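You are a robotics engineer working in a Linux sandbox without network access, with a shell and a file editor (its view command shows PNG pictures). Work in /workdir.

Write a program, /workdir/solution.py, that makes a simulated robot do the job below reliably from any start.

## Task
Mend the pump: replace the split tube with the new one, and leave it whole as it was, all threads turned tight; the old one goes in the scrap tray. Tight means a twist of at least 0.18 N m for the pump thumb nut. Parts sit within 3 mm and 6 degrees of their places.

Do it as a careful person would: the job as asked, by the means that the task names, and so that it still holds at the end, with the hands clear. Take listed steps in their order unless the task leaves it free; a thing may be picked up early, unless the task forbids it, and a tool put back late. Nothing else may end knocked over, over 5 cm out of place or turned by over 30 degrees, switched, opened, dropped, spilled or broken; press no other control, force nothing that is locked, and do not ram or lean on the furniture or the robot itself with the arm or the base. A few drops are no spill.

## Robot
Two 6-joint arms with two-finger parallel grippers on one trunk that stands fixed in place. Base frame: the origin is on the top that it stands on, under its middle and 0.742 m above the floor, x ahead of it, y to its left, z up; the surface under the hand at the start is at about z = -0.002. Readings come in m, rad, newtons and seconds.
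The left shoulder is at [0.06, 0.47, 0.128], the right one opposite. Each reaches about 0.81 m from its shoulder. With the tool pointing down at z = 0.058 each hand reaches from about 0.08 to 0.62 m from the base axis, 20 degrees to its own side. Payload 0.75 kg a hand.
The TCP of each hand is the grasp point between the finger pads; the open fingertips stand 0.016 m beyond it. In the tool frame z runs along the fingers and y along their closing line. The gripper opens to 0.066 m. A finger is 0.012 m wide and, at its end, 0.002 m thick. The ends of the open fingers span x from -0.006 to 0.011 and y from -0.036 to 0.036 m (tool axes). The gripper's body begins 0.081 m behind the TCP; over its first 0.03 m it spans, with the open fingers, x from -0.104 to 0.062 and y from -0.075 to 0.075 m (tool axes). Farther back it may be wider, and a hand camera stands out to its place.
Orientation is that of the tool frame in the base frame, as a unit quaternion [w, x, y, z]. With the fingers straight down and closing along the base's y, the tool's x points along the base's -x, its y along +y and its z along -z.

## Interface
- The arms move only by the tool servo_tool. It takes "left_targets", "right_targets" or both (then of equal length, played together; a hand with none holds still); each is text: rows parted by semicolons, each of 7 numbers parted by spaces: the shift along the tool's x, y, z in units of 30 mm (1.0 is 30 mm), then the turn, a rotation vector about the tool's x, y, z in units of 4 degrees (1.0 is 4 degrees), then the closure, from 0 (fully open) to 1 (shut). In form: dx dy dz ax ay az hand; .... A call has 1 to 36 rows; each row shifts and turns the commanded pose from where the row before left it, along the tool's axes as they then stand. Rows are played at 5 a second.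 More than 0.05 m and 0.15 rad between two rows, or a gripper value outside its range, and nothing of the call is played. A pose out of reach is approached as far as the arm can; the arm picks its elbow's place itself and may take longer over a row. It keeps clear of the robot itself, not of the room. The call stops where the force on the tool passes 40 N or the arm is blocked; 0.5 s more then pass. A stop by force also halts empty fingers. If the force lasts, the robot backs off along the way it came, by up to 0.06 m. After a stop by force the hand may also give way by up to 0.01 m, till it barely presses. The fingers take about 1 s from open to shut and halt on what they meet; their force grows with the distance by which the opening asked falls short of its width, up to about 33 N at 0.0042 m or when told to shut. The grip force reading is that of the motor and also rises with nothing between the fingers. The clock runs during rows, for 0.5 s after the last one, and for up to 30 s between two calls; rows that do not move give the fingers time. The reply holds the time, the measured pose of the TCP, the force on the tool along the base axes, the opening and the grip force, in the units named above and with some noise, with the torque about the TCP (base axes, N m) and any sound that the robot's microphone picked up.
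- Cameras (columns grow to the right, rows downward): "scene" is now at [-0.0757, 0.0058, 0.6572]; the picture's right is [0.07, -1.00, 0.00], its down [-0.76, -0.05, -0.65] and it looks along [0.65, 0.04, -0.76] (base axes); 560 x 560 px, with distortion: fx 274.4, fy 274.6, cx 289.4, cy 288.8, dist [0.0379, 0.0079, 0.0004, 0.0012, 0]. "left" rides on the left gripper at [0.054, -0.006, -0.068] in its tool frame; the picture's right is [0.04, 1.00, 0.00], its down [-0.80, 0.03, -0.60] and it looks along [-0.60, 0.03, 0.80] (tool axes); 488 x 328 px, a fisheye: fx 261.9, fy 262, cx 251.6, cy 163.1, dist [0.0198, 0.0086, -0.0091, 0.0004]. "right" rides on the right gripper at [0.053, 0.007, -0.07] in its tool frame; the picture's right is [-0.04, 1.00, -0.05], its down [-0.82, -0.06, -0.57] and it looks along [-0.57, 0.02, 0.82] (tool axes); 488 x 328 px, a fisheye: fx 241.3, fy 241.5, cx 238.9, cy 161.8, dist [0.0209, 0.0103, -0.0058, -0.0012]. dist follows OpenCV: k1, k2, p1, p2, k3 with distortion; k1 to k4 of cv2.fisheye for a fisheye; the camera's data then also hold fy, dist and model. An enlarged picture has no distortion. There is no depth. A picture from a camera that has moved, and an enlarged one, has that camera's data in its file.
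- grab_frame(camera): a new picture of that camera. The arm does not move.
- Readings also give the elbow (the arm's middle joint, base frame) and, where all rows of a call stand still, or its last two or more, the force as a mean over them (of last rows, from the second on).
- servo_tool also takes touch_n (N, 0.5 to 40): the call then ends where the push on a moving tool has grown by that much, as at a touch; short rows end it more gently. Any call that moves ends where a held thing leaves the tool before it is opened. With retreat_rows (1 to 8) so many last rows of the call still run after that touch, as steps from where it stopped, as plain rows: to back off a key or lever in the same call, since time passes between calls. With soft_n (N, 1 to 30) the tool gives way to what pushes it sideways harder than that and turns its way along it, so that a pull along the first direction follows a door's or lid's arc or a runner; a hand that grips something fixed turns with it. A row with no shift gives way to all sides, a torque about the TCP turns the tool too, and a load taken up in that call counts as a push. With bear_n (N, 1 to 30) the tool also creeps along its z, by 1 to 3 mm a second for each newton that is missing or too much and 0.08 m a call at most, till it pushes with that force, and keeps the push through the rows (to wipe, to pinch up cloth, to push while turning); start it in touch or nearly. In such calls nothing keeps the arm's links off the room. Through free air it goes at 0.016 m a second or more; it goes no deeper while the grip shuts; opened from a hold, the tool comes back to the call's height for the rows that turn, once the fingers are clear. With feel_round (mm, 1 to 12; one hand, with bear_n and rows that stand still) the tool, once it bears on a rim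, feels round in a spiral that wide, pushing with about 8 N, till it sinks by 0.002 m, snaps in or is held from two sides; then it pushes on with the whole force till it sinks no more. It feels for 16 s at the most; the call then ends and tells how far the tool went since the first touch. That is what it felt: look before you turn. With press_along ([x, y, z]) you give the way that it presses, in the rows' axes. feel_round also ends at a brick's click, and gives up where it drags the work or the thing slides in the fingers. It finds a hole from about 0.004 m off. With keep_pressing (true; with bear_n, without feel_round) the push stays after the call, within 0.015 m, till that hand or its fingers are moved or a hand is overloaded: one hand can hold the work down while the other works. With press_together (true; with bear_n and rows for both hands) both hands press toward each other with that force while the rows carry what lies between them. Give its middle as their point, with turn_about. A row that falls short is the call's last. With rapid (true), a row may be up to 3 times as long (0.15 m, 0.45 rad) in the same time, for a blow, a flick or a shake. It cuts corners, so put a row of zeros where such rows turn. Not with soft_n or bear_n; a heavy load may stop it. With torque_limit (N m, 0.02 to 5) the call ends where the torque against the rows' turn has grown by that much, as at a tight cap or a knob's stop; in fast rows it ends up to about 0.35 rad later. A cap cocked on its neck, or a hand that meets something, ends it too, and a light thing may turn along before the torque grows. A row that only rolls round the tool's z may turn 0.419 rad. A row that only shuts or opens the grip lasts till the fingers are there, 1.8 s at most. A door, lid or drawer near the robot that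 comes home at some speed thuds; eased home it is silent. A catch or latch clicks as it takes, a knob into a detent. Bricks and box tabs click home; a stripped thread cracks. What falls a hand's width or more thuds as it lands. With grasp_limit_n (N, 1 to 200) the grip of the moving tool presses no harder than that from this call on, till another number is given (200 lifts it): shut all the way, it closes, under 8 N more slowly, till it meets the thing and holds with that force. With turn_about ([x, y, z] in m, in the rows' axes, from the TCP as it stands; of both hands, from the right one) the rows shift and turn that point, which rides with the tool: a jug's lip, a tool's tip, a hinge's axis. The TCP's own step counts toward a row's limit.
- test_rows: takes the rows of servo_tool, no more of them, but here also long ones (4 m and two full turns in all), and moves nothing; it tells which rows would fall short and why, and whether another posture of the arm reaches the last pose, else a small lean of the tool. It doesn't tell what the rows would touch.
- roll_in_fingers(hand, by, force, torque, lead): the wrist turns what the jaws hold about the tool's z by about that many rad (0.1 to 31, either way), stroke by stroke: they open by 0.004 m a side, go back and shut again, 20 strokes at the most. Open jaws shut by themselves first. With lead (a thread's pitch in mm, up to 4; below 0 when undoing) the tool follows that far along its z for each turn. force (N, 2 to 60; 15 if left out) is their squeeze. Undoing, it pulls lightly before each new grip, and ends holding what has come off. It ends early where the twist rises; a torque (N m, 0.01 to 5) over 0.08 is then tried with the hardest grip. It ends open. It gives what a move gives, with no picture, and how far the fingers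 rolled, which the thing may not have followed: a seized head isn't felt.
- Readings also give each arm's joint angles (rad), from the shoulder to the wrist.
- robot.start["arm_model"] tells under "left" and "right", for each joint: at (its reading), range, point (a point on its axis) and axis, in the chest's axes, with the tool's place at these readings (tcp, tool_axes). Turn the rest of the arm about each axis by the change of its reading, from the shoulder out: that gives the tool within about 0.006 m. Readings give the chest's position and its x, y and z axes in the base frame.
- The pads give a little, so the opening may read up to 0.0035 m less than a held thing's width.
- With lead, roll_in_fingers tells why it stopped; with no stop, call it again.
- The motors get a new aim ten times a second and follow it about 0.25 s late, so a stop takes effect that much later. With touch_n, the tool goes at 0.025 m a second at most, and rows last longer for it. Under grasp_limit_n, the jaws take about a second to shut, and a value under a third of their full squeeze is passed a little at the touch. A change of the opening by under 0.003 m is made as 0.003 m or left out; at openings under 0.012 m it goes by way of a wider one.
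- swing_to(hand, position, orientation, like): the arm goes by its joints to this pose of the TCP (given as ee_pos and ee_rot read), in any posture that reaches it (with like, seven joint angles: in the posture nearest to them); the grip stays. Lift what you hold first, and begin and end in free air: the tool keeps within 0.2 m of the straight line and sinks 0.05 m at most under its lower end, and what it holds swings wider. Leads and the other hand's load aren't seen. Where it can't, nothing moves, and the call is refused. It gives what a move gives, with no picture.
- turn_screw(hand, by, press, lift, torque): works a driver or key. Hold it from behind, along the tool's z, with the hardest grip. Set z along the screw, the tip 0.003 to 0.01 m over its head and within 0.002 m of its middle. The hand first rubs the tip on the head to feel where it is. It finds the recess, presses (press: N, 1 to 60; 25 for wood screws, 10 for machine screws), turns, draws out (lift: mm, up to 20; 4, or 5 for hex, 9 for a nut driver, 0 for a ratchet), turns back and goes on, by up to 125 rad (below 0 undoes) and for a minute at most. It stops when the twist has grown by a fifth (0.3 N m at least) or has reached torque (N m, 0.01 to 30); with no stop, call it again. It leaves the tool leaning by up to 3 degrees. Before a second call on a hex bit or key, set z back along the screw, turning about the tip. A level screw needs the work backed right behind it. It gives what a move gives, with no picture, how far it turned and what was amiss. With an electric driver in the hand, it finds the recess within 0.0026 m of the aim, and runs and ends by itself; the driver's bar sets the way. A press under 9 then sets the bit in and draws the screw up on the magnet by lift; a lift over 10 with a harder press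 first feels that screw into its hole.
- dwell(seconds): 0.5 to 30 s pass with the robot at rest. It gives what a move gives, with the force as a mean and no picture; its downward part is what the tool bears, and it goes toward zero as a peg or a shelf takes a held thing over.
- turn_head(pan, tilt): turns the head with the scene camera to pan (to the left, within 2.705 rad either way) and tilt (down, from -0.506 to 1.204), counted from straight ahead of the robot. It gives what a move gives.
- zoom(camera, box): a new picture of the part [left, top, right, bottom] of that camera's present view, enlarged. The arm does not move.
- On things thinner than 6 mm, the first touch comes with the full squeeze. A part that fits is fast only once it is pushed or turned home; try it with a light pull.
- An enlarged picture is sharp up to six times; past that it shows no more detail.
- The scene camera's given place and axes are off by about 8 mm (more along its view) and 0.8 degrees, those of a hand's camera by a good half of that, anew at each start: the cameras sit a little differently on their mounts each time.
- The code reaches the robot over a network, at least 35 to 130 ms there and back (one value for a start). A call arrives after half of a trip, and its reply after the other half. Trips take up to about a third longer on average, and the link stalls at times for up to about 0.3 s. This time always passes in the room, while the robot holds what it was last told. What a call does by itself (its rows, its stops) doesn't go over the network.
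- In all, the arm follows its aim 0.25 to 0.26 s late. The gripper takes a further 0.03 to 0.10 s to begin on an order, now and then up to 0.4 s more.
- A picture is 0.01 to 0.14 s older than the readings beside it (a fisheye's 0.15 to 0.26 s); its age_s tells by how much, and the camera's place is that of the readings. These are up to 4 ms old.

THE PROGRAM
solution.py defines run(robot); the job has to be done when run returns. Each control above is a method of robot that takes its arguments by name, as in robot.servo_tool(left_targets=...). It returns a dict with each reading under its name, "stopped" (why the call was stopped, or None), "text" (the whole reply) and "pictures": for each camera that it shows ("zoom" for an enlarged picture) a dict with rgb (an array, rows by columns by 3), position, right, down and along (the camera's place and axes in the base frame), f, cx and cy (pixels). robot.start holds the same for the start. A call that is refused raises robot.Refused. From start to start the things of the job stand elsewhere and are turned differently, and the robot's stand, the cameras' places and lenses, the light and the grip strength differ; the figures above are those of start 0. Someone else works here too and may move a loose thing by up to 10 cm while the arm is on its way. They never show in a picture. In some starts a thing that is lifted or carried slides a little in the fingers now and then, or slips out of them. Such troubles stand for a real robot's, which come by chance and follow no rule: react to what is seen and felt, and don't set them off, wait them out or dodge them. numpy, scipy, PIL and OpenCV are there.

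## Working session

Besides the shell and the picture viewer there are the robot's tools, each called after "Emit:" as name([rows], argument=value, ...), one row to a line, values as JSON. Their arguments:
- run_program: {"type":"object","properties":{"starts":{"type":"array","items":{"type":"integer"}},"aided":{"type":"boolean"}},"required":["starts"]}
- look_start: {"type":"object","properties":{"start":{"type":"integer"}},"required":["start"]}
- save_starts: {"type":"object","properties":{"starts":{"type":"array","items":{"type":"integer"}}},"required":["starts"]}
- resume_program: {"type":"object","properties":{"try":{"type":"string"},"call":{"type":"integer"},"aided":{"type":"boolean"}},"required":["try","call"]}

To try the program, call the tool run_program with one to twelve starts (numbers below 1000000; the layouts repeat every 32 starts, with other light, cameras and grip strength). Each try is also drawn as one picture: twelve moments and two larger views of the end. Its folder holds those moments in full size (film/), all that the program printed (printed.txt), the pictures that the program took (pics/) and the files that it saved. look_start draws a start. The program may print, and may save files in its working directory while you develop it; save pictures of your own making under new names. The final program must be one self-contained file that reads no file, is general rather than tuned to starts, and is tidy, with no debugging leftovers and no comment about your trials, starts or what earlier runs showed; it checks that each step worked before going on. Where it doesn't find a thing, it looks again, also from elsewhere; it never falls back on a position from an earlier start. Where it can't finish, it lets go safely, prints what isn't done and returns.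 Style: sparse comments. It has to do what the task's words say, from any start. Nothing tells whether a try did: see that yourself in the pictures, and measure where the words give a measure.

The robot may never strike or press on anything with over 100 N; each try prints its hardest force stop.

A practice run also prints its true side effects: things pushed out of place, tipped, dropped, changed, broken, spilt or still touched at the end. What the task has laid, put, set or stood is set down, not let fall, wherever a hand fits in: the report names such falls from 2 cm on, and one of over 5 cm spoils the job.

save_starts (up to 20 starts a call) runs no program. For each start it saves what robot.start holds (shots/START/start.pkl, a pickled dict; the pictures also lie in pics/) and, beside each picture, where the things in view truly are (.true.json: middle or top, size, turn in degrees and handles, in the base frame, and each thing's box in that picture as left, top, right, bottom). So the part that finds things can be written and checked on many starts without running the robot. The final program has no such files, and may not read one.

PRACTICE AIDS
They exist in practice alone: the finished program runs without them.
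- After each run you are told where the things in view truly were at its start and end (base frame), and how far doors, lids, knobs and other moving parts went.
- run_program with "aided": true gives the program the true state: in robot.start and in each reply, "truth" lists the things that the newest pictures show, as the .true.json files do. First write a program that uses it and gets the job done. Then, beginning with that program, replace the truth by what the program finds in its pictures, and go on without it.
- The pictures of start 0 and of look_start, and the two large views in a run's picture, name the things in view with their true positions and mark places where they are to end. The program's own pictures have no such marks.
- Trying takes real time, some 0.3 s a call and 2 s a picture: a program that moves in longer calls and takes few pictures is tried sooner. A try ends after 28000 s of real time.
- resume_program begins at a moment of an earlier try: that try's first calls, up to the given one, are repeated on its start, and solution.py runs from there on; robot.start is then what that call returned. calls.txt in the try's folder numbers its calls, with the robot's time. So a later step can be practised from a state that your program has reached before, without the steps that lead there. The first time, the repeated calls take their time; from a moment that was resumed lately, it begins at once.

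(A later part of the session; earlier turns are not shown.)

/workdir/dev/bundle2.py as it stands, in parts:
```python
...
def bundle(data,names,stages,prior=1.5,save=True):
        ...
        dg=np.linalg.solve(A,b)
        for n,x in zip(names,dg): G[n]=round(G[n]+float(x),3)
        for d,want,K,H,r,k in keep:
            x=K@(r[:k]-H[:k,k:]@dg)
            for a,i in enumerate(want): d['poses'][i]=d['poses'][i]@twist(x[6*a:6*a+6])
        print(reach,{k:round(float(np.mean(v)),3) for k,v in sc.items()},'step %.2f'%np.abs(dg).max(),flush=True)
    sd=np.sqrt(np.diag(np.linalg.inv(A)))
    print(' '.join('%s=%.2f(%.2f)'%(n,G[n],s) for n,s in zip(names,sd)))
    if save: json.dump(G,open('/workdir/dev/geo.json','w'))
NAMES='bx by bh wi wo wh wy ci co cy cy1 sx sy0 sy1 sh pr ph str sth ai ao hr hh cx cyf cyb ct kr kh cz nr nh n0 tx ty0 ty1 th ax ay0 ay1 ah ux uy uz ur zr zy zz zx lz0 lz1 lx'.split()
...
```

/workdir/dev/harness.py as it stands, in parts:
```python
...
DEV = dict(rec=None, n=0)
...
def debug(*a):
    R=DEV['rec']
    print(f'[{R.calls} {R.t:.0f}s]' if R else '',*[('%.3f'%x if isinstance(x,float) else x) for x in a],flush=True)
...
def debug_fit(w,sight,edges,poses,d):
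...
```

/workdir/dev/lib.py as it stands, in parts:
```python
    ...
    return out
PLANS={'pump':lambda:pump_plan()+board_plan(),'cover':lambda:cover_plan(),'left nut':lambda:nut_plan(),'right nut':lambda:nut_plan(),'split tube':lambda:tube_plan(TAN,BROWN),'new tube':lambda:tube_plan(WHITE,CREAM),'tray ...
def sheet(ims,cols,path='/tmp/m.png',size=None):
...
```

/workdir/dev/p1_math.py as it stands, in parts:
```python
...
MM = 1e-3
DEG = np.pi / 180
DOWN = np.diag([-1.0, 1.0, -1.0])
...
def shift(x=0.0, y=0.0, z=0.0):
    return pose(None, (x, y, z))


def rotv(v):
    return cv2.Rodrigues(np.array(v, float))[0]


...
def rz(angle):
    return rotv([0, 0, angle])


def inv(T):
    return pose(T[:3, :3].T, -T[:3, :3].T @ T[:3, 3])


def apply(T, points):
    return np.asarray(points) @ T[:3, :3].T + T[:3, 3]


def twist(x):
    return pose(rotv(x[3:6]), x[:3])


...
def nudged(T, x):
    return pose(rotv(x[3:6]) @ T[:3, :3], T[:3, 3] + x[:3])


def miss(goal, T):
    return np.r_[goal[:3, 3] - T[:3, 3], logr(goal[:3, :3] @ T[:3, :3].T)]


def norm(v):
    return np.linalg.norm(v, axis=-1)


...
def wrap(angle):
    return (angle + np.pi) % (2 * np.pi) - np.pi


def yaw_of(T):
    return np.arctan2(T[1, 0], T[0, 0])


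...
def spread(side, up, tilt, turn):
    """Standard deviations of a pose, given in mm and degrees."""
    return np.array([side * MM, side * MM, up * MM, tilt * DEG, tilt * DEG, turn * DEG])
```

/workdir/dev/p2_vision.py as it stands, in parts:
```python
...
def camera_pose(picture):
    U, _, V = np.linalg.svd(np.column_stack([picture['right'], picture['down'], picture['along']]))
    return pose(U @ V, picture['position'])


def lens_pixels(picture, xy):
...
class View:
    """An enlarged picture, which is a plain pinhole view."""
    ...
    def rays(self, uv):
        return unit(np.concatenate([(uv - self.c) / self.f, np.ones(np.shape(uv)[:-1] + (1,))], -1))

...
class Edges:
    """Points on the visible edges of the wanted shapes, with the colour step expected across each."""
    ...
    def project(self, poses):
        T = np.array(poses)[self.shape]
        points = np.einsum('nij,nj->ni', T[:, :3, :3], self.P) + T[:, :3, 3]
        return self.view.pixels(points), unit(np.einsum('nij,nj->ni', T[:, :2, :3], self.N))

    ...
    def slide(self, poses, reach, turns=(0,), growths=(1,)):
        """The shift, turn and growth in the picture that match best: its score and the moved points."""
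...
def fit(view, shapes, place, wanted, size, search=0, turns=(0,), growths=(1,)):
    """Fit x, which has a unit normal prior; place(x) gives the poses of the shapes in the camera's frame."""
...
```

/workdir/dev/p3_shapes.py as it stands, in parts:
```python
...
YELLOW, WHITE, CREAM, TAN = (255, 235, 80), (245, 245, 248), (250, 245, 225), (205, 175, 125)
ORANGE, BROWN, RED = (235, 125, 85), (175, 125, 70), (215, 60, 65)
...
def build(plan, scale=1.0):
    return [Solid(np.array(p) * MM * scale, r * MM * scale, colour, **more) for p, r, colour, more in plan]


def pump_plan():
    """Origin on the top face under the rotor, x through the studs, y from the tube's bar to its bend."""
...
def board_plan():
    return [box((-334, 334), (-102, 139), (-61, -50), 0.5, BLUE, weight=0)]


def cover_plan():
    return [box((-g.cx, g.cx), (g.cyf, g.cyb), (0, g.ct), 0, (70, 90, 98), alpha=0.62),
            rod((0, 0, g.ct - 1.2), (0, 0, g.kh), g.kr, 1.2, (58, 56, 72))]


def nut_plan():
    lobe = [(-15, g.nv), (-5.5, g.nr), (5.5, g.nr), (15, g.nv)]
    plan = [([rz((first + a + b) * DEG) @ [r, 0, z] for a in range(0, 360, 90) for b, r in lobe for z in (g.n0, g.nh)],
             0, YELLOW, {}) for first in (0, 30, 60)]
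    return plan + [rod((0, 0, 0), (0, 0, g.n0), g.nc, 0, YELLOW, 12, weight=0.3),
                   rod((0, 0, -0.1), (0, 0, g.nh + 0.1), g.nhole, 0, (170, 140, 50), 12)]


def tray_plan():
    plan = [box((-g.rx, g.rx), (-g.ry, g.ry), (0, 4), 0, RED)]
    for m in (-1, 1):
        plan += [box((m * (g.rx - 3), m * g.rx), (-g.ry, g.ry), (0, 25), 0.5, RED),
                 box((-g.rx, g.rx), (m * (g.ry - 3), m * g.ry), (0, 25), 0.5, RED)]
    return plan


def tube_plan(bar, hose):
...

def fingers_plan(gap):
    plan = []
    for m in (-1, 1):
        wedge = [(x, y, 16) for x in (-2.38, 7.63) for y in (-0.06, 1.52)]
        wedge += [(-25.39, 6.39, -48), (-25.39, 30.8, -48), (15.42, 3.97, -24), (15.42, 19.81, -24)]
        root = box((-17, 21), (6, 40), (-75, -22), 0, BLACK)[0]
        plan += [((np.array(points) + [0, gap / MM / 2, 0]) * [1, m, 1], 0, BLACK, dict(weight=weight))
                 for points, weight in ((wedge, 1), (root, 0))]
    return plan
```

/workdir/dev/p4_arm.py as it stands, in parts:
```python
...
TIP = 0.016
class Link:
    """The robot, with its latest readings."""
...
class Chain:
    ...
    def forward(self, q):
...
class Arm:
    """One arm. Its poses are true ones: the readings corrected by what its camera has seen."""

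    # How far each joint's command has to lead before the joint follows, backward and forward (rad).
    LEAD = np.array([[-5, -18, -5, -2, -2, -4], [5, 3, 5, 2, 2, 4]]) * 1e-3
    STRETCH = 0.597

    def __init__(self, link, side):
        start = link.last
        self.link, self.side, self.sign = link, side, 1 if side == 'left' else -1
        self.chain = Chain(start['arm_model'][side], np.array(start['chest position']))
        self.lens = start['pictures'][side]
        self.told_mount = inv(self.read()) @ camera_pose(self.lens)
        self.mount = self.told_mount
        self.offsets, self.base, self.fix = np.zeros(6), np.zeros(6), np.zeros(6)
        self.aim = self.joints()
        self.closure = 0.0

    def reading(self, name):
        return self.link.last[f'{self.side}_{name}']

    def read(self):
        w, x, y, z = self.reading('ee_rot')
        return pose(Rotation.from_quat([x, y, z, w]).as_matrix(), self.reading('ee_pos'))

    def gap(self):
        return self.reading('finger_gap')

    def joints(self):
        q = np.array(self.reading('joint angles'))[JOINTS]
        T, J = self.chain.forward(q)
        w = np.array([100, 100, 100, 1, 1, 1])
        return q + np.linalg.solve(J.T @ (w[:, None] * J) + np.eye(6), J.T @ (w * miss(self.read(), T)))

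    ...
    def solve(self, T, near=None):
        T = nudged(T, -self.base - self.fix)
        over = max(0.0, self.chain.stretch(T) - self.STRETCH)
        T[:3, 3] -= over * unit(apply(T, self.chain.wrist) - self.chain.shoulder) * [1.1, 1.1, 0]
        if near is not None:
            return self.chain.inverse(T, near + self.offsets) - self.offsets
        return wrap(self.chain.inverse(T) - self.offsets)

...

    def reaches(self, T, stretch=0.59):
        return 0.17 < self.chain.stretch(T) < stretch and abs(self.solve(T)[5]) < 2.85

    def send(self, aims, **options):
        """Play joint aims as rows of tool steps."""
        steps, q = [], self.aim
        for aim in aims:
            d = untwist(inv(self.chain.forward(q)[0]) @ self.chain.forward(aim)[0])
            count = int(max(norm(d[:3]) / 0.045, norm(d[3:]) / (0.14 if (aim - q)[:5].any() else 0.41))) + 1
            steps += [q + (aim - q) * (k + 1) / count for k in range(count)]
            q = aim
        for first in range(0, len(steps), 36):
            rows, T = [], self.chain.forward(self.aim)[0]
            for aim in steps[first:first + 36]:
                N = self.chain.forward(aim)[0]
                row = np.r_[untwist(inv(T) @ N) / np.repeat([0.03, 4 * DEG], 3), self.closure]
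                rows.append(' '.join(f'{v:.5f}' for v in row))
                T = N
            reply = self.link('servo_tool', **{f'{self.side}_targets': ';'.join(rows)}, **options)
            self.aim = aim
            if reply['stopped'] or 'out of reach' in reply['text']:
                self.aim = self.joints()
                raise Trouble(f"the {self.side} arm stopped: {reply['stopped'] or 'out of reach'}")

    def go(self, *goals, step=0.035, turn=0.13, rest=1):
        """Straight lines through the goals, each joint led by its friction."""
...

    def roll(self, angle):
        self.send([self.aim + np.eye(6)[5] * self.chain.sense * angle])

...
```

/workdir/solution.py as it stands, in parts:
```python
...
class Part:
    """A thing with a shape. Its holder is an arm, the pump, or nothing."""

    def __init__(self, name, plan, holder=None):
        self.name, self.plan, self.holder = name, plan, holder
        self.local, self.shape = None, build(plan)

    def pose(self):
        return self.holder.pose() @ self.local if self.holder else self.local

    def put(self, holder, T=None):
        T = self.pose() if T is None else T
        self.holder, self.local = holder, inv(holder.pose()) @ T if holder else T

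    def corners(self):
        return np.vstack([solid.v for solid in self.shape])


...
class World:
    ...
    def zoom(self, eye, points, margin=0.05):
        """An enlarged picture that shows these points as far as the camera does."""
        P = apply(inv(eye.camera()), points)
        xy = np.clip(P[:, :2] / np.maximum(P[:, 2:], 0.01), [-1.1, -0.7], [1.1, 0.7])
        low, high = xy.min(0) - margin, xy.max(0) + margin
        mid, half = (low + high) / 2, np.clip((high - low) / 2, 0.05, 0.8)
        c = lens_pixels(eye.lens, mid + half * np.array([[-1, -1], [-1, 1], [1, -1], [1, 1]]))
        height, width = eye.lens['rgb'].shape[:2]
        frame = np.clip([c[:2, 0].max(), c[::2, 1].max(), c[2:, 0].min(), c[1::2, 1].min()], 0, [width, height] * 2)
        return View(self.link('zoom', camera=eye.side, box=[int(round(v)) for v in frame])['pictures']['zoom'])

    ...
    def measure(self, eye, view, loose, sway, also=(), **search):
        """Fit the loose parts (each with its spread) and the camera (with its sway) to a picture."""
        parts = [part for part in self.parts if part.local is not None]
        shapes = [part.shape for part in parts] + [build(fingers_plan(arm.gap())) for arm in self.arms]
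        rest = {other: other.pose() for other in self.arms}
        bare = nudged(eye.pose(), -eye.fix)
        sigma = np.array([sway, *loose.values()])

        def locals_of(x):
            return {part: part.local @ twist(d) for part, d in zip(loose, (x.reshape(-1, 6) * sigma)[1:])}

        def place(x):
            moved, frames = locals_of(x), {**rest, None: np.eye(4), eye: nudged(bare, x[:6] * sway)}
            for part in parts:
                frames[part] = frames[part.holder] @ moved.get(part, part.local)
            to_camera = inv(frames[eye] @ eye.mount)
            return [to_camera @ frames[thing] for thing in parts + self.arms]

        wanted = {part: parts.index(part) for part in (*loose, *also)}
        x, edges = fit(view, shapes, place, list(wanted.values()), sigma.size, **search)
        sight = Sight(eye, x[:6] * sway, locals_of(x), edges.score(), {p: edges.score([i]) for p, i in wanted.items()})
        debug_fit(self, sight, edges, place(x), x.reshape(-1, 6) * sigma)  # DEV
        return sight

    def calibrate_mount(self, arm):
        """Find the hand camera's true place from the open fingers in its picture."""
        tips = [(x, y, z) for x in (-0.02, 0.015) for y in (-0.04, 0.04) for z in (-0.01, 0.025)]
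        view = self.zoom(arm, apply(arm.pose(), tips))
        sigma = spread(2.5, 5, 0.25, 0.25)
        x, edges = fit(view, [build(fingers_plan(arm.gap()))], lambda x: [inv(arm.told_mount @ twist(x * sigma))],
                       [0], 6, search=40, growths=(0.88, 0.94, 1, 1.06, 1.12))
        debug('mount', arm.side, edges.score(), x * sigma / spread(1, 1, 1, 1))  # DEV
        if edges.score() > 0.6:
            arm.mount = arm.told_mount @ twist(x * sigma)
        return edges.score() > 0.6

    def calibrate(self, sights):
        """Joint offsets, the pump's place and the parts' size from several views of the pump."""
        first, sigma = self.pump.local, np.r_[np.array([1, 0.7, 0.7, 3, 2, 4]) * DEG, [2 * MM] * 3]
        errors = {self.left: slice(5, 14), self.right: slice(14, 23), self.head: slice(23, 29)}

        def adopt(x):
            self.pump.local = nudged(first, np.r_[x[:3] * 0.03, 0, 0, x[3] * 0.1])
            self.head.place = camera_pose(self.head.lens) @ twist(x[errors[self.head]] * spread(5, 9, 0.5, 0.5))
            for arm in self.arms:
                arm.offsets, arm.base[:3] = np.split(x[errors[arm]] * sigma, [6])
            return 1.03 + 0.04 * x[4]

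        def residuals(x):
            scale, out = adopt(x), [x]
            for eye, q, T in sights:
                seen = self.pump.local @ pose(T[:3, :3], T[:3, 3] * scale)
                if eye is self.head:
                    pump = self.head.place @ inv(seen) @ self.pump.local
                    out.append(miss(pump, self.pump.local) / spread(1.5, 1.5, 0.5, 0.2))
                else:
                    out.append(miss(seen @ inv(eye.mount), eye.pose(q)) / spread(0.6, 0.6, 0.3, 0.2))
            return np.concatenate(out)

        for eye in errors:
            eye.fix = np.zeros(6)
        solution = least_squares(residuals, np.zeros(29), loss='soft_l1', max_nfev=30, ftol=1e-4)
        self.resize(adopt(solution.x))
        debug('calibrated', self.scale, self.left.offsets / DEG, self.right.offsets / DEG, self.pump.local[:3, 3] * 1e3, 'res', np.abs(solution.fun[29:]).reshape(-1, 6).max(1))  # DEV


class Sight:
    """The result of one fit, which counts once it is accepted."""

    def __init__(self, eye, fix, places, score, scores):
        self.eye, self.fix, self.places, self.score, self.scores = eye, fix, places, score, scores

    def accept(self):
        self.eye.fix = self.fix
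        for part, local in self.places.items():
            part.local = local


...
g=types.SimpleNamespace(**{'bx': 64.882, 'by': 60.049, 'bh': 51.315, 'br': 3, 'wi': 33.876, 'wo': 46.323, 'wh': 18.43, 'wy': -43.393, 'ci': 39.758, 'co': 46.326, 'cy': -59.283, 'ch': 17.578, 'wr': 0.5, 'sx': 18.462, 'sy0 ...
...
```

View /tmp/m.png

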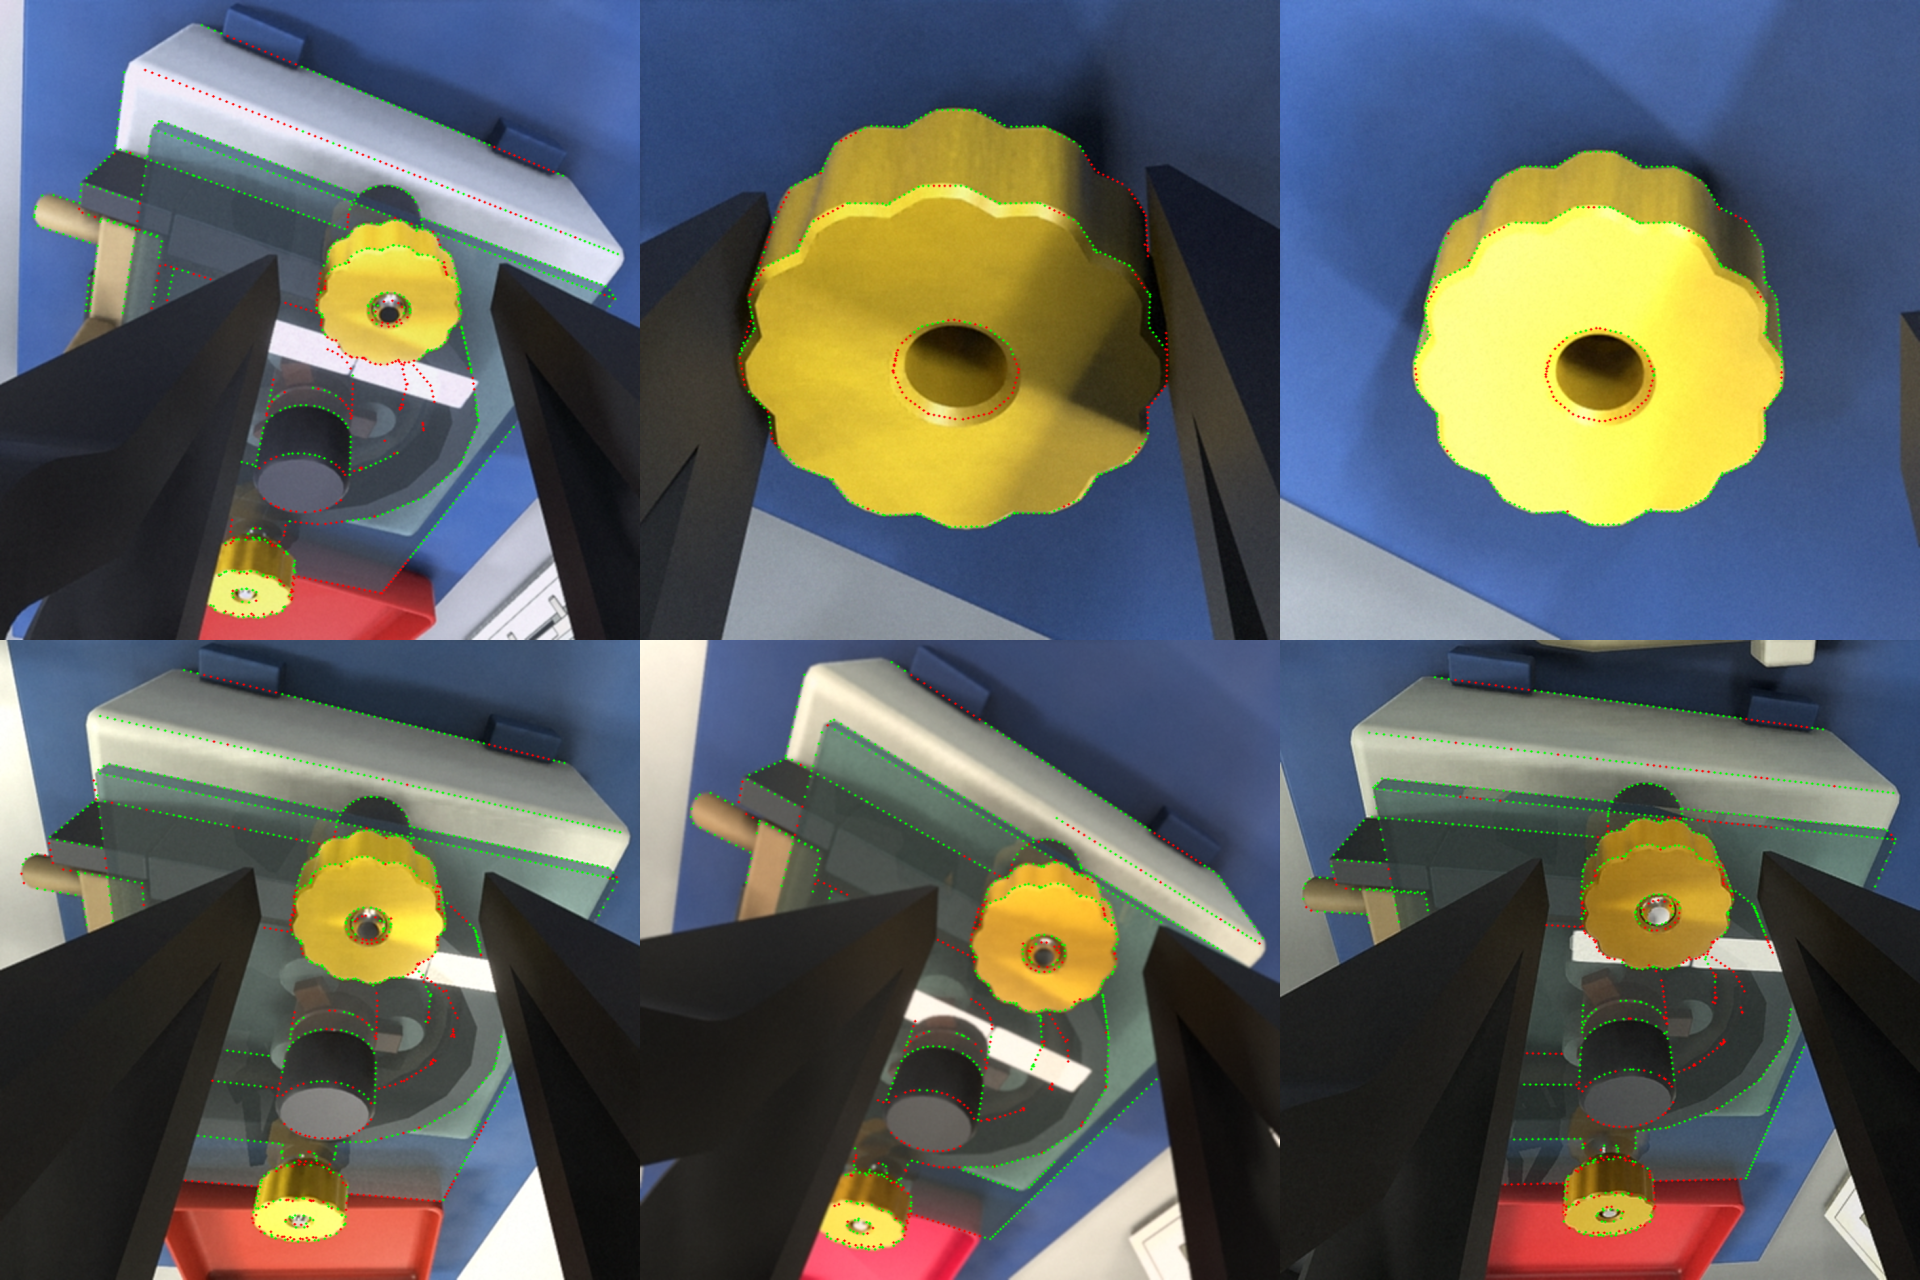

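```bash
cd /workdir && mkdir -p old && cp dev/p*.py old/ && python3 - <<'E'
import json
G=json.load(open('dev/geo.json')); G.update(nv=12.2,nr=13.0,nhole=3.2,nh=13.4,n0=4.0,nz=23.0,bh=50.5); json.dump(G,open('dev/geo.json','w'))
s=open('dev/p4_arm.py').read()
s=s.replace('''    # How far each joint's command has to lead before the joint follows, backward and forward (rad).
    LEAD = np.array([[-5, -18, -5, -2, -2, -4], [5, 3, 5, 2, 2, 4]]) * 1e-3
    STRETCH = 0.597
''','''    STRETCH = 0.597
    # A fading shake of the wrist, which frees its joints from their friction.
    DITHER = np.outer([1, -0.8, 0.6, -0.4, 0.2, 0], [0, 0, 0, 0.02, 0.02, 0.02])
''')
a=s.index('    def reaches('); b=s.index('    def send(')
s=s[:a]+'''    def posture(self, tools):
        """The stretch of the arm and the turn of the wrist for an array of tool poses."""
        d = tools[..., :3, :3] @ self.chain.wrist + tools[..., :3, 3] - self.chain.shoulder
        heading = np.arctan2(-tools[..., 0, 1], tools[..., 1, 1])
        return norm(d), wrap(np.arctan2(d[..., 1], d[..., 0]) - heading)

'''+s[b:]
a=s.index('    def go('); b=s.index('    def roll(')
s=s[:a]+'''    def go(self, *goals, step=0.035, rest=1, dither=False):
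        """Straight lines through the goals."""
        q, T, aims = self.aim, self.pose(self.aim), []
        for goal in goals:
            begin, end = q, self.solve(goal)
            roll = abs(end[5] - q[5])
            angle = max(norm(miss(goal, T)[3:]), roll + abs(end[0] - q[0]) * (roll > 1.5))
            count = int(max(norm(goal[:3, 3] - T[:3, 3]) / step, angle / 0.13)) + 1
            for t in np.arange(1, count + 1) / count:
                blend = begin + t * (end - begin)
                q = self.solve(pose(self.pose(blend)[:3, :3], (T + t * (goal - T))[:3, 3]), blend)
                aims.append(q)
            T = goal
        self.send(aims + (list(q + self.DITHER) if dither else [q] * rest))

    def settle(self, goal, allowed, point=(0, 0, TIP), tries=5):
        """Trim a point of the tool to its place with shoulder and wrist; tells whether it was there already."""
        at = shift(*point)
        for attempt in range(tries):
            error = miss(goal @ at, self.pose() @ at)
            debug('settle', error / spread(1, 1, 1, 1), (self.aim - self.joints()) * 1e3)  # DEV
            e = np.abs(error / allowed)
            if max(norm(e[:2]), e[2], norm(e[3:5]), e[5]) < 1:
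                return attempt == 0
            T, J = self.chain.forward(self.joints() + self.offsets)
            J[:3] += np.cross(J[3:].T, T[:3, :3] @ point).T
            free, w, dq = [1, 3, 4, 5], 1 / spread(0.1, 0.3, 1.2, 0.3), np.zeros(6)
            dq[free] = np.linalg.lstsq(w[:, None] * J[:, free], w * error, rcond=None)[0]
            self.send(self.aim + 0.7 * dq + self.DITHER)
        return False

    def height(self):
        return self.pose()[2, 3]

    def lag(self):
        """How far the command lies below the hand, which is about a newton of push for each mm."""
        return self.height() - self.pose(self.aim)[2, 3]

    def rise(self, height, step=0.008):
        self.go(shift(z=height) @ self.pose(self.aim), step=step, rest=0)

    def dip(self, depth):
        """Go down by the shoulder alone, so that no other joint slips sideways."""
        self.send([self.aim - np.eye(6)[1] * depth / self.chain.forward(self.aim)[1][2, 1]])

    def lower(self, depth, step=0.003, straight=True):
        """Go down by that much; tells False if the hand comes to bear on something first."""
        heights = [self.height()]
        while heights[0] - heights[-1] < depth:
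            moved = heights[0] - heights[-1] > step
            stalled = len(heights) > 2 and heights[-3] - heights[-1] < step / 2
            if self.lag() > (0.02 if not stalled else 0.004 if moved else 0.008):
                return False
            if straight:
                self.rise(-step)
            else:
                self.dip(step)
            heights.append(self.height())
            debug('lower', (heights[0] - heights[-1]) * 1e3, 'lag', self.lag() * 1e3, 'xy', (self.pose() @ shift(z=TIP))[:2, 3] * 1e3, 'F', self.reading('wrist_force'))  # DEV
        return True

    def wiggle(self, size):
        t = np.linspace(0, 1, 30)[:, None]
        a = 9 * np.pi * t
        self.send(self.aim + size * np.sin(np.pi * t) * np.c_[0 * a, 0 * a, 0 * a, np.cos(a), np.sin(a), np.sin(1.6 * a)])

'''+s[b:]
s=s.replace('''    def joints(self):''','''    def torque(self):
        """The twist against a forward roll of the hand."""
        return -self.read()[:3, 2] @ self.reading('torque')

    def joints(self):''')
open('dev/p4_arm.py','w').write(s)

s=open('dev/p3_shapes.py').read()
s=s.replace('''def fingers_plan(gap):''','''def leaflet_plan():
    """The room behind the board, where the leaflet leans."""
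    return [([(x, y, z) for x in (-300, 300) for y, z in ((152, -61), (290, 200), (500, 200), (500, -61))], 0, WHITE, {})]


def hand_points(gap):
    """Points on the outside of an open hand, in the tool's frame."""
    side = gap / MM / 2
    finger = [(x, side + y, z) for xs, y, z in (((-2, 8), 2, 16), ((-9, 12), 11, -4), ((-17, 16), 20, -24),
                                                ((-25, 21), 32, -50)) for x in xs]
    body = [(-30, 75, -81), (30, 75, -81), (-65, 30, -81), (-104, 25, -81), (-104, 25, -120), (70, 20, -55)]
    return np.vstack([np.array(finger + body) * [1, m, 1] for m in (-1, 1)]) * MM


def fingers_plan(gap):''')
open('dev/p3_shapes.py','w').write(s)
E
cat > dev/p5_world.py <<'E'
# ---------------------------------------------------------------- what is where

class Part:
    """A thing with a shape. Its holder is an arm, the pump, or nothing."""

    period, scaled = 2 * np.pi, True

    def __init__(self, name, plan, holder=None, seat=(0, 0, 0)):
        self.name, self.plan, self.holder, self.seat_mm = name, plan, holder, np.array(seat)
        self.local = None

    def resize(self, scale):
        self.mm = scale * MM if self.scaled else MM
        self.shape, self.seat = build(self.plan, self.mm / MM), shift(*self.seat_mm * self.mm)
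        self.corners = np.vstack([solid.v for solid in self.shape if solid.weight])
        self.middle = (self.corners.min(0) + self.corners.max(0)) / 2
        self.radius = norm((self.corners - self.middle)[:, :2]).max()

    def pose(self):
        return self.holder.pose() @ self.local if self.holder else self.local

    def put(self, holder, T=None):
        T = self.pose() if T is None else T
        self.holder, self.local = holder, inv(holder.pose()) @ T if holder else T

    def standing(self, spot, yaw):
        return pose(rz(yaw), spot) @ shift(*-self.middle[:2])


class Tray(Part):
    period, scaled = np.pi, False


class Piece(Part):
    """A part that is handled. In mm: where the fingertips go, its width there, the lift that frees it."""

    turns, leans = np.arange(0, 360, 30), (0, -5, 5, -10, 10, -15, 15, -20, 20)

    def grasp(self, turn, lean):
        at = pose(rz(turn * DEG) @ DOWN @ rotv([0, lean * DEG, 0]), np.array(self.tips) * self.mm)
        return at @ shift(z=-TIP)

    def opening(self):
        return self.width * self.mm + 0.014


class Nut(Piece):
    period, leans = np.pi / 6, (0,)
    tips, width, free, home = (0, 0, 4), 26, 15.5, 8.5


class Cover(Piece):
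    period = np.pi
    tips, width, free, home = (0, 0, 7.5), 22, 20, 1.5


class Tube(Piece):
    turns = (0, 180)
    tips, width, free, home = (0, -52.7, 20), 6, 18.5, 1.5


class Head:
    def __init__(self, link):
        self.side, self.lens = 'scene', link.last['pictures']['scene']
        self.place, self.fix = camera_pose(self.lens), np.zeros(6)
        self.mount = np.eye(4)

    def pose(self):
        return nudged(self.place, self.fix)

    def camera(self):
        return self.pose()


class Sight:
    """The result of one fit, which counts once it is accepted."""

    def __init__(self, eye, fix, places, score, scores):
        self.eye, self.fix, self.places, self.score, self.scores = eye, fix, places, score, scores

    def accept(self):
        self.eye.fix = self.fix
        for part, local in self.places.items():
            part.local = local


class World:
    GOOD = 0.42
    TILE = 0.14
    SWAY = spread(1.5, 1.5, 0.4, 0.4)

    def __init__(self, robot):
        self.link = Link(robot)
        self.head, self.left, self.right = Head(self.link), Arm(self.link, 'left'), Arm(self.link, 'right')
        self.arms = [self.left, self.right]
        self.pump = Part('pump', pump_plan() + board_plan())
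        self.cover = Cover('cover', cover_plan(), self.pump, (0, 0, g.cz))
        self.nuts = [Nut(name, nut_plan(), self.pump, (x, 0, g.nz)) for name, x in (('left nut', -52), ('right nut', 52))]
        self.old = Tube('split tube', tube_plan(TAN, BROWN), self.pump)
        self.new = Tube('new tube', tube_plan(WHITE, CREAM))
        self.tray = Tray('scrap tray', tray_plan())
        self.parts = [self.pump, self.cover, *self.nuts, self.old, self.new, self.tray]
        self.resize(1.03)

    def resize(self, scale):
        self.scale, self.leaflet = scale, build(leaflet_plan(), scale)
        for part in self.parts:
            part.resize(scale)
            if part.holder is self.pump:
                part.local = pose(None if part.local is None else part.local[:3, :3], part.seat[:3, 3])

    def known(self):
        return [part for part in self.parts if part.local is not None]

    def held_by(self, holder):
        return [part for part in self.parts if part.holder is holder]

    def from_seat(self, part):
        return inv(self.pump.pose() @ part.seat) @ part.pose()

    def height(self, part):
        return self.from_seat(part)[2, 3]

    def inset(self, part, solid, point):
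        """How far a point lies inside the outline of a slab of that part."""
        P = apply(inv(part.pose()), point)[..., :2]
        return np.minimum(P - solid.v.min(0)[:2], solid.v.max(0)[:2] - P).min(-1)

    def ground(self, xy):
        """The point there on the tray's floor, the board or the table."""
        point, board = np.r_[xy[:2], 0], self.pump.shape[-1]
        for part, slab in ((self.tray, self.tray.shape[0]), (self.pump, board)):
            if part.local is not None and self.inset(part, slab, point) > 0:
                return point + [0, 0, part.pose()[2, 3] + slab.v[:, 2].max() + slab.r]
        table = board.v[:, 2].min() - board.r
        return point + [0, 0, -table if self.pump.local is None else self.pump.pose()[2, 3] + table]

    def room(self, points, without):
        """At least how far each point is from the head's post, the leaflet and the other parts."""
        room = norm(points[..., :2]) - 0.045
        things = [(part.pose(), part.shape) for part in self.known() if part is not without]
        for T, shape in things + [(self.pump.pose(), self.leaflet)]:
            P = apply(inv(T), points)
            for solid in shape:
                near = norm(P - solid.centre) - solid.reach < room
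                if solid.weight and near.any():
                    room[near] = np.minimum(room[near], (P[near] @ solid.n.T + solid.d).max(1))
        return room

    def zoom(self, eye, points, margin=0.05):
        """An enlarged picture that shows these points as far as the camera does."""
        P = apply(inv(eye.camera()), points)
        xy = np.clip(P[:, :2] / np.maximum(P[:, 2:], 0.01), [-1.1, -0.7], [1.1, 0.7])
        low, high = xy.min(0) - margin, xy.max(0) + margin
        mid, half = (low + high) / 2, np.clip((high - low) / 2, 0.05, 0.8)
        c = lens_pixels(eye.lens, mid + half * np.array([[-1, -1], [-1, 1], [1, -1], [1, 1]]))
        height, width = eye.lens['rgb'].shape[:2]
        frame = np.clip([c[:2, 0].max(), c[::2, 1].max(), c[2:, 0].min(), c[1::2, 1].min()], 0, [width, height] * 2)
        return View(self.link('zoom', camera=eye.side, box=[int(round(v)) for v in frame])['pictures']['zoom'])

    def picture(self, eye, parts, margin=0.05):
        return self.zoom(eye, np.vstack([apply(part.pose(), part.corners) for part in parts]), margin)

    def measure(self, eye, view, loose, sway=None, also=(), **search):
        """Fit the loose parts (each with its spread) and the camera (with its sway) to a picture."""
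        parts = self.known()
        shapes = [part.shape for part in parts] + [build(fingers_plan(arm.gap())) for arm in self.arms]
        rest = {other: other.pose() for other in self.arms}
        bare = nudged(eye.pose(), -eye.fix)
        fix, sway = (eye.fix, np.zeros(6)) if sway is None else (np.zeros(6), sway)
        sigma = np.array([sway, *loose.values()])

        def locals_of(x):
            moves = (x.reshape(-1, 6) * sigma)[1:]
            pivots = [shift(*(inv(p.local)[:3, 3] if p.holder in self.arms else p.middle)) for p in loose]
            return {part: part.local @ at @ twist(d) @ inv(at) for part, d, at in zip(loose, moves, pivots)}

        def place(x):
            moved, frames = locals_of(x), {**rest, None: np.eye(4), eye: nudged(bare, fix + x[:6] * sway)}
            for part in parts:
                frames[part] = frames[part.holder] @ moved.get(part, part.local)
            to_camera = inv(frames[eye] @ eye.mount)
            return [to_camera @ frames[thing] for thing in parts + self.arms]

        wanted = {part: parts.index(part) for part in (*loose, *also)}
        try:
            x, edges = fit(view, shapes, place, list(wanted.values()), sigma.size, **search)
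        except Trouble:
            return Sight(eye, eye.fix, {}, 0, dict.fromkeys(wanted, 0))
        scores = {part: edges.score([i]) for part, i in wanted.items()}
        sight = Sight(eye, fix + x[:6] * sway, locals_of(x), edges.score(), scores)
        debug_fit(self, sight, edges, place(x), x.reshape(-1, 6) * sigma)  # DEV
        return sight

    def refind(self, eye, view, part, doubt):
        """Fit one part, and what sits on it, from farther off."""
        first, sights = part.local, []
        round_part = isinstance(part, Nut)
        for turn in (0, part.period / 2) if round_part else (0,):
            part.local = first @ pose(rz(turn))
            sights.append(self.measure(eye, view, {part: doubt}, also=self.held_by(part), search=70,
                                       turns=(0,) if round_part else np.arange(-3, 4) * 3 * DEG,
                                       growths=(0.94, 1, 1.06)))
        part.local = first
        best = max(sights, key=lambda sight: sight.score)
        if best.score > self.GOOD:
            best.accept()
        return best.score > self.GOOD

    def look_at(self, eye, part, doubt):
        """Measure a part by itself; tells whether it was seen."""
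        distance = norm(apply(part.pose(), part.middle) - eye.camera()[:3, 3])
        view = self.picture(eye, [part], 0.025 / distance)
        sight = self.measure(eye, view, {part: doubt})
        if sight.score > 0.6 or not self.refind(eye, view, part, 2 * doubt):
            if sight.score < self.GOOD:
                return False
            sight.accept()
        return True

    def look_at_pump(self, arm, part, doubt):
        """Measure a part against the pump in one picture; tells whether both were seen."""
        others = [other for other in self.held_by(self.pump) if other is not part]
        view = self.picture(arm, [self.pump, part, *others])
        for again in (False, True):
            sight = self.measure(arm, view, {self.pump: spread(0.8, 0, 0, 0.5), part: doubt}, self.SWAY, others)
            poor = [thing for thing in (self.pump, part) if sight.scores[thing] < self.GOOD - 0.1 * again]
            if not poor:
                sight.accept()
                return True
            for thing in () if again else poor:
                self.refind(arm, view, thing, spread(6, 0, 0, 3) if thing is self.pump else 3 * doubt)
        return False

    def guesses(self, eye, part, spot):
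        """Poses around a spot in which the part matches a picture, each with its score."""
        group = [part] + self.held_by(part)
        shapes = [member.shape for member in group]
        square = np.array([[-1, -1, 0], [-1, 1, 0], [1, -1, 0], [1, 1, 0]])
        view, camera = self.zoom(eye, spot + square * (self.TILE / 2 + part.radius)), eye.camera()
        if part is not self.pump:
            group, shapes = group + [self.pump], shapes + [self.pump.shape[-1:]]
        reach = 0.6 * self.TILE * view.f / apply(inv(camera), spot)[2]
        for yaw in np.arange(0, part.period - 0.01, 10 * DEG):
            part.put(None, part.standing(spot, yaw))
            poses = [inv(camera) @ member.pose() for member in group]
            edges = Edges(view, shapes, poses, range(len(group)), 6)
            score, moved = edges.slide(poses, reach)
            a, b = (camera[:3, :3] @ view.rays(uv.mean(0)) for uv in (edges.project(poses)[0], moved))
            drop = spot[2] + max(part.middle[2], 0) - camera[2, 3]
            yield score, shift(*drop * (b / b[2] - a / a[2])) @ part.pose()

    def search(self, eye, part, spot):
        """Look for a part around a spot."""
        try:
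            guesses = sorted(self.guesses(eye, part, spot), key=lambda guess: -guess[0])
        except Trouble:
            guesses = []
        debug('search', part.name, spot * 1e3, [(round(float(s), 2), round(yaw_of(T) / DEG)) for s, T in guesses[:6]])  # DEV
        for score, T in guesses[:2]:
            part.local = None
            middle = apply(T, part.middle)
            place = self.ground(middle)
            if score < 0.15 or part is not self.pump and self.room(middle[None], part)[0] < 0:
                continue
            part.put(None, part.standing(place, yaw_of(T)))
            view = self.picture(eye, [part])
            if self.refind(eye, view, part, spread(15, 4, 0, 8)):
                return True
        part.local = None
        return False

    def tiles(self, near):
        spots = [np.array([x, y]) * self.TILE + [0.11, 0] for x in range(4) for y in range(-3, 4)]
        return [np.array(near[:2])] + sorted(spots, key=lambda spot: norm(spot - near[:2]))

    def calibrate_mount(self, arm):
        """Find the hand camera's true place from the open fingers in its picture."""
        tips = [(x, y, z) for x in (-0.02, 0.015) for y in (-0.04, 0.04) for z in (-0.01, 0.025)]
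        view = self.zoom(arm, apply(arm.pose(), tips))
        sigma = spread(2.5, 5, 0.25, 0.25)
        x, edges = fit(view, [build(fingers_plan(arm.gap()))], lambda x: [inv(arm.told_mount @ twist(x * sigma))],
                       [0], 6, search=40, growths=(0.88, 0.94, 1, 1.06, 1.12))
        debug('mount', arm.side, edges.score(), x * sigma / spread(1, 1, 1, 1))  # DEV
        if edges.score() > 0.6:
            arm.mount = arm.told_mount @ twist(x * sigma)
        return edges.score() > 0.6

    def calibrate(self, sights):
        """Joint offsets, the pump's place and the parts' size from several views of the pump."""
        first, sigma = self.pump.local, np.r_[np.array([1, 0.7, 0.7, 3, 2, 4]) * DEG, [2 * MM] * 3]
        errors = {self.left: slice(5, 14), self.right: slice(14, 23), self.head: slice(23, 29)}

        def adopt(x):
            self.pump.local = nudged(first, np.r_[x[:3] * 0.03, 0, 0, x[3] * 0.1])
            self.head.place = camera_pose(self.head.lens) @ twist(x[errors[self.head]] * spread(5, 9, 0.5, 0.5))
            for arm in self.arms:
                arm.offsets, arm.base[:3] = np.split(x[errors[arm]] * sigma, [6])
            return 1.03 + 0.04 * x[4]

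        def residuals(x):
            scale, out = adopt(x), [x]
            for eye, q, T in sights:
                seen = self.pump.local @ pose(T[:3, :3], T[:3, 3] * scale)
                if eye is self.head:
                    pump = self.head.place @ inv(seen) @ self.pump.local
                    out.append(miss(pump, self.pump.local) / spread(1.5, 1.5, 0.5, 0.2))
                else:
                    out.append(miss(seen @ inv(eye.mount), eye.pose(q)) / spread(0.6, 0.6, 0.3, 0.2))
            return np.concatenate(out)

        for eye in errors:
            eye.fix = np.zeros(6)
        solution = least_squares(residuals, np.zeros(29), loss='soft_l1', max_nfev=30, ftol=1e-4)
        self.resize(adopt(solution.x))
        debug('calibrated', self.scale, self.left.offsets / DEG, self.right.offsets / DEG, self.pump.local[:3, 3] * 1e3, 'res', np.abs(solution.fun[29:]).reshape(-1, 6).max(1))  # DEV


E
```

```text
(no output)
```

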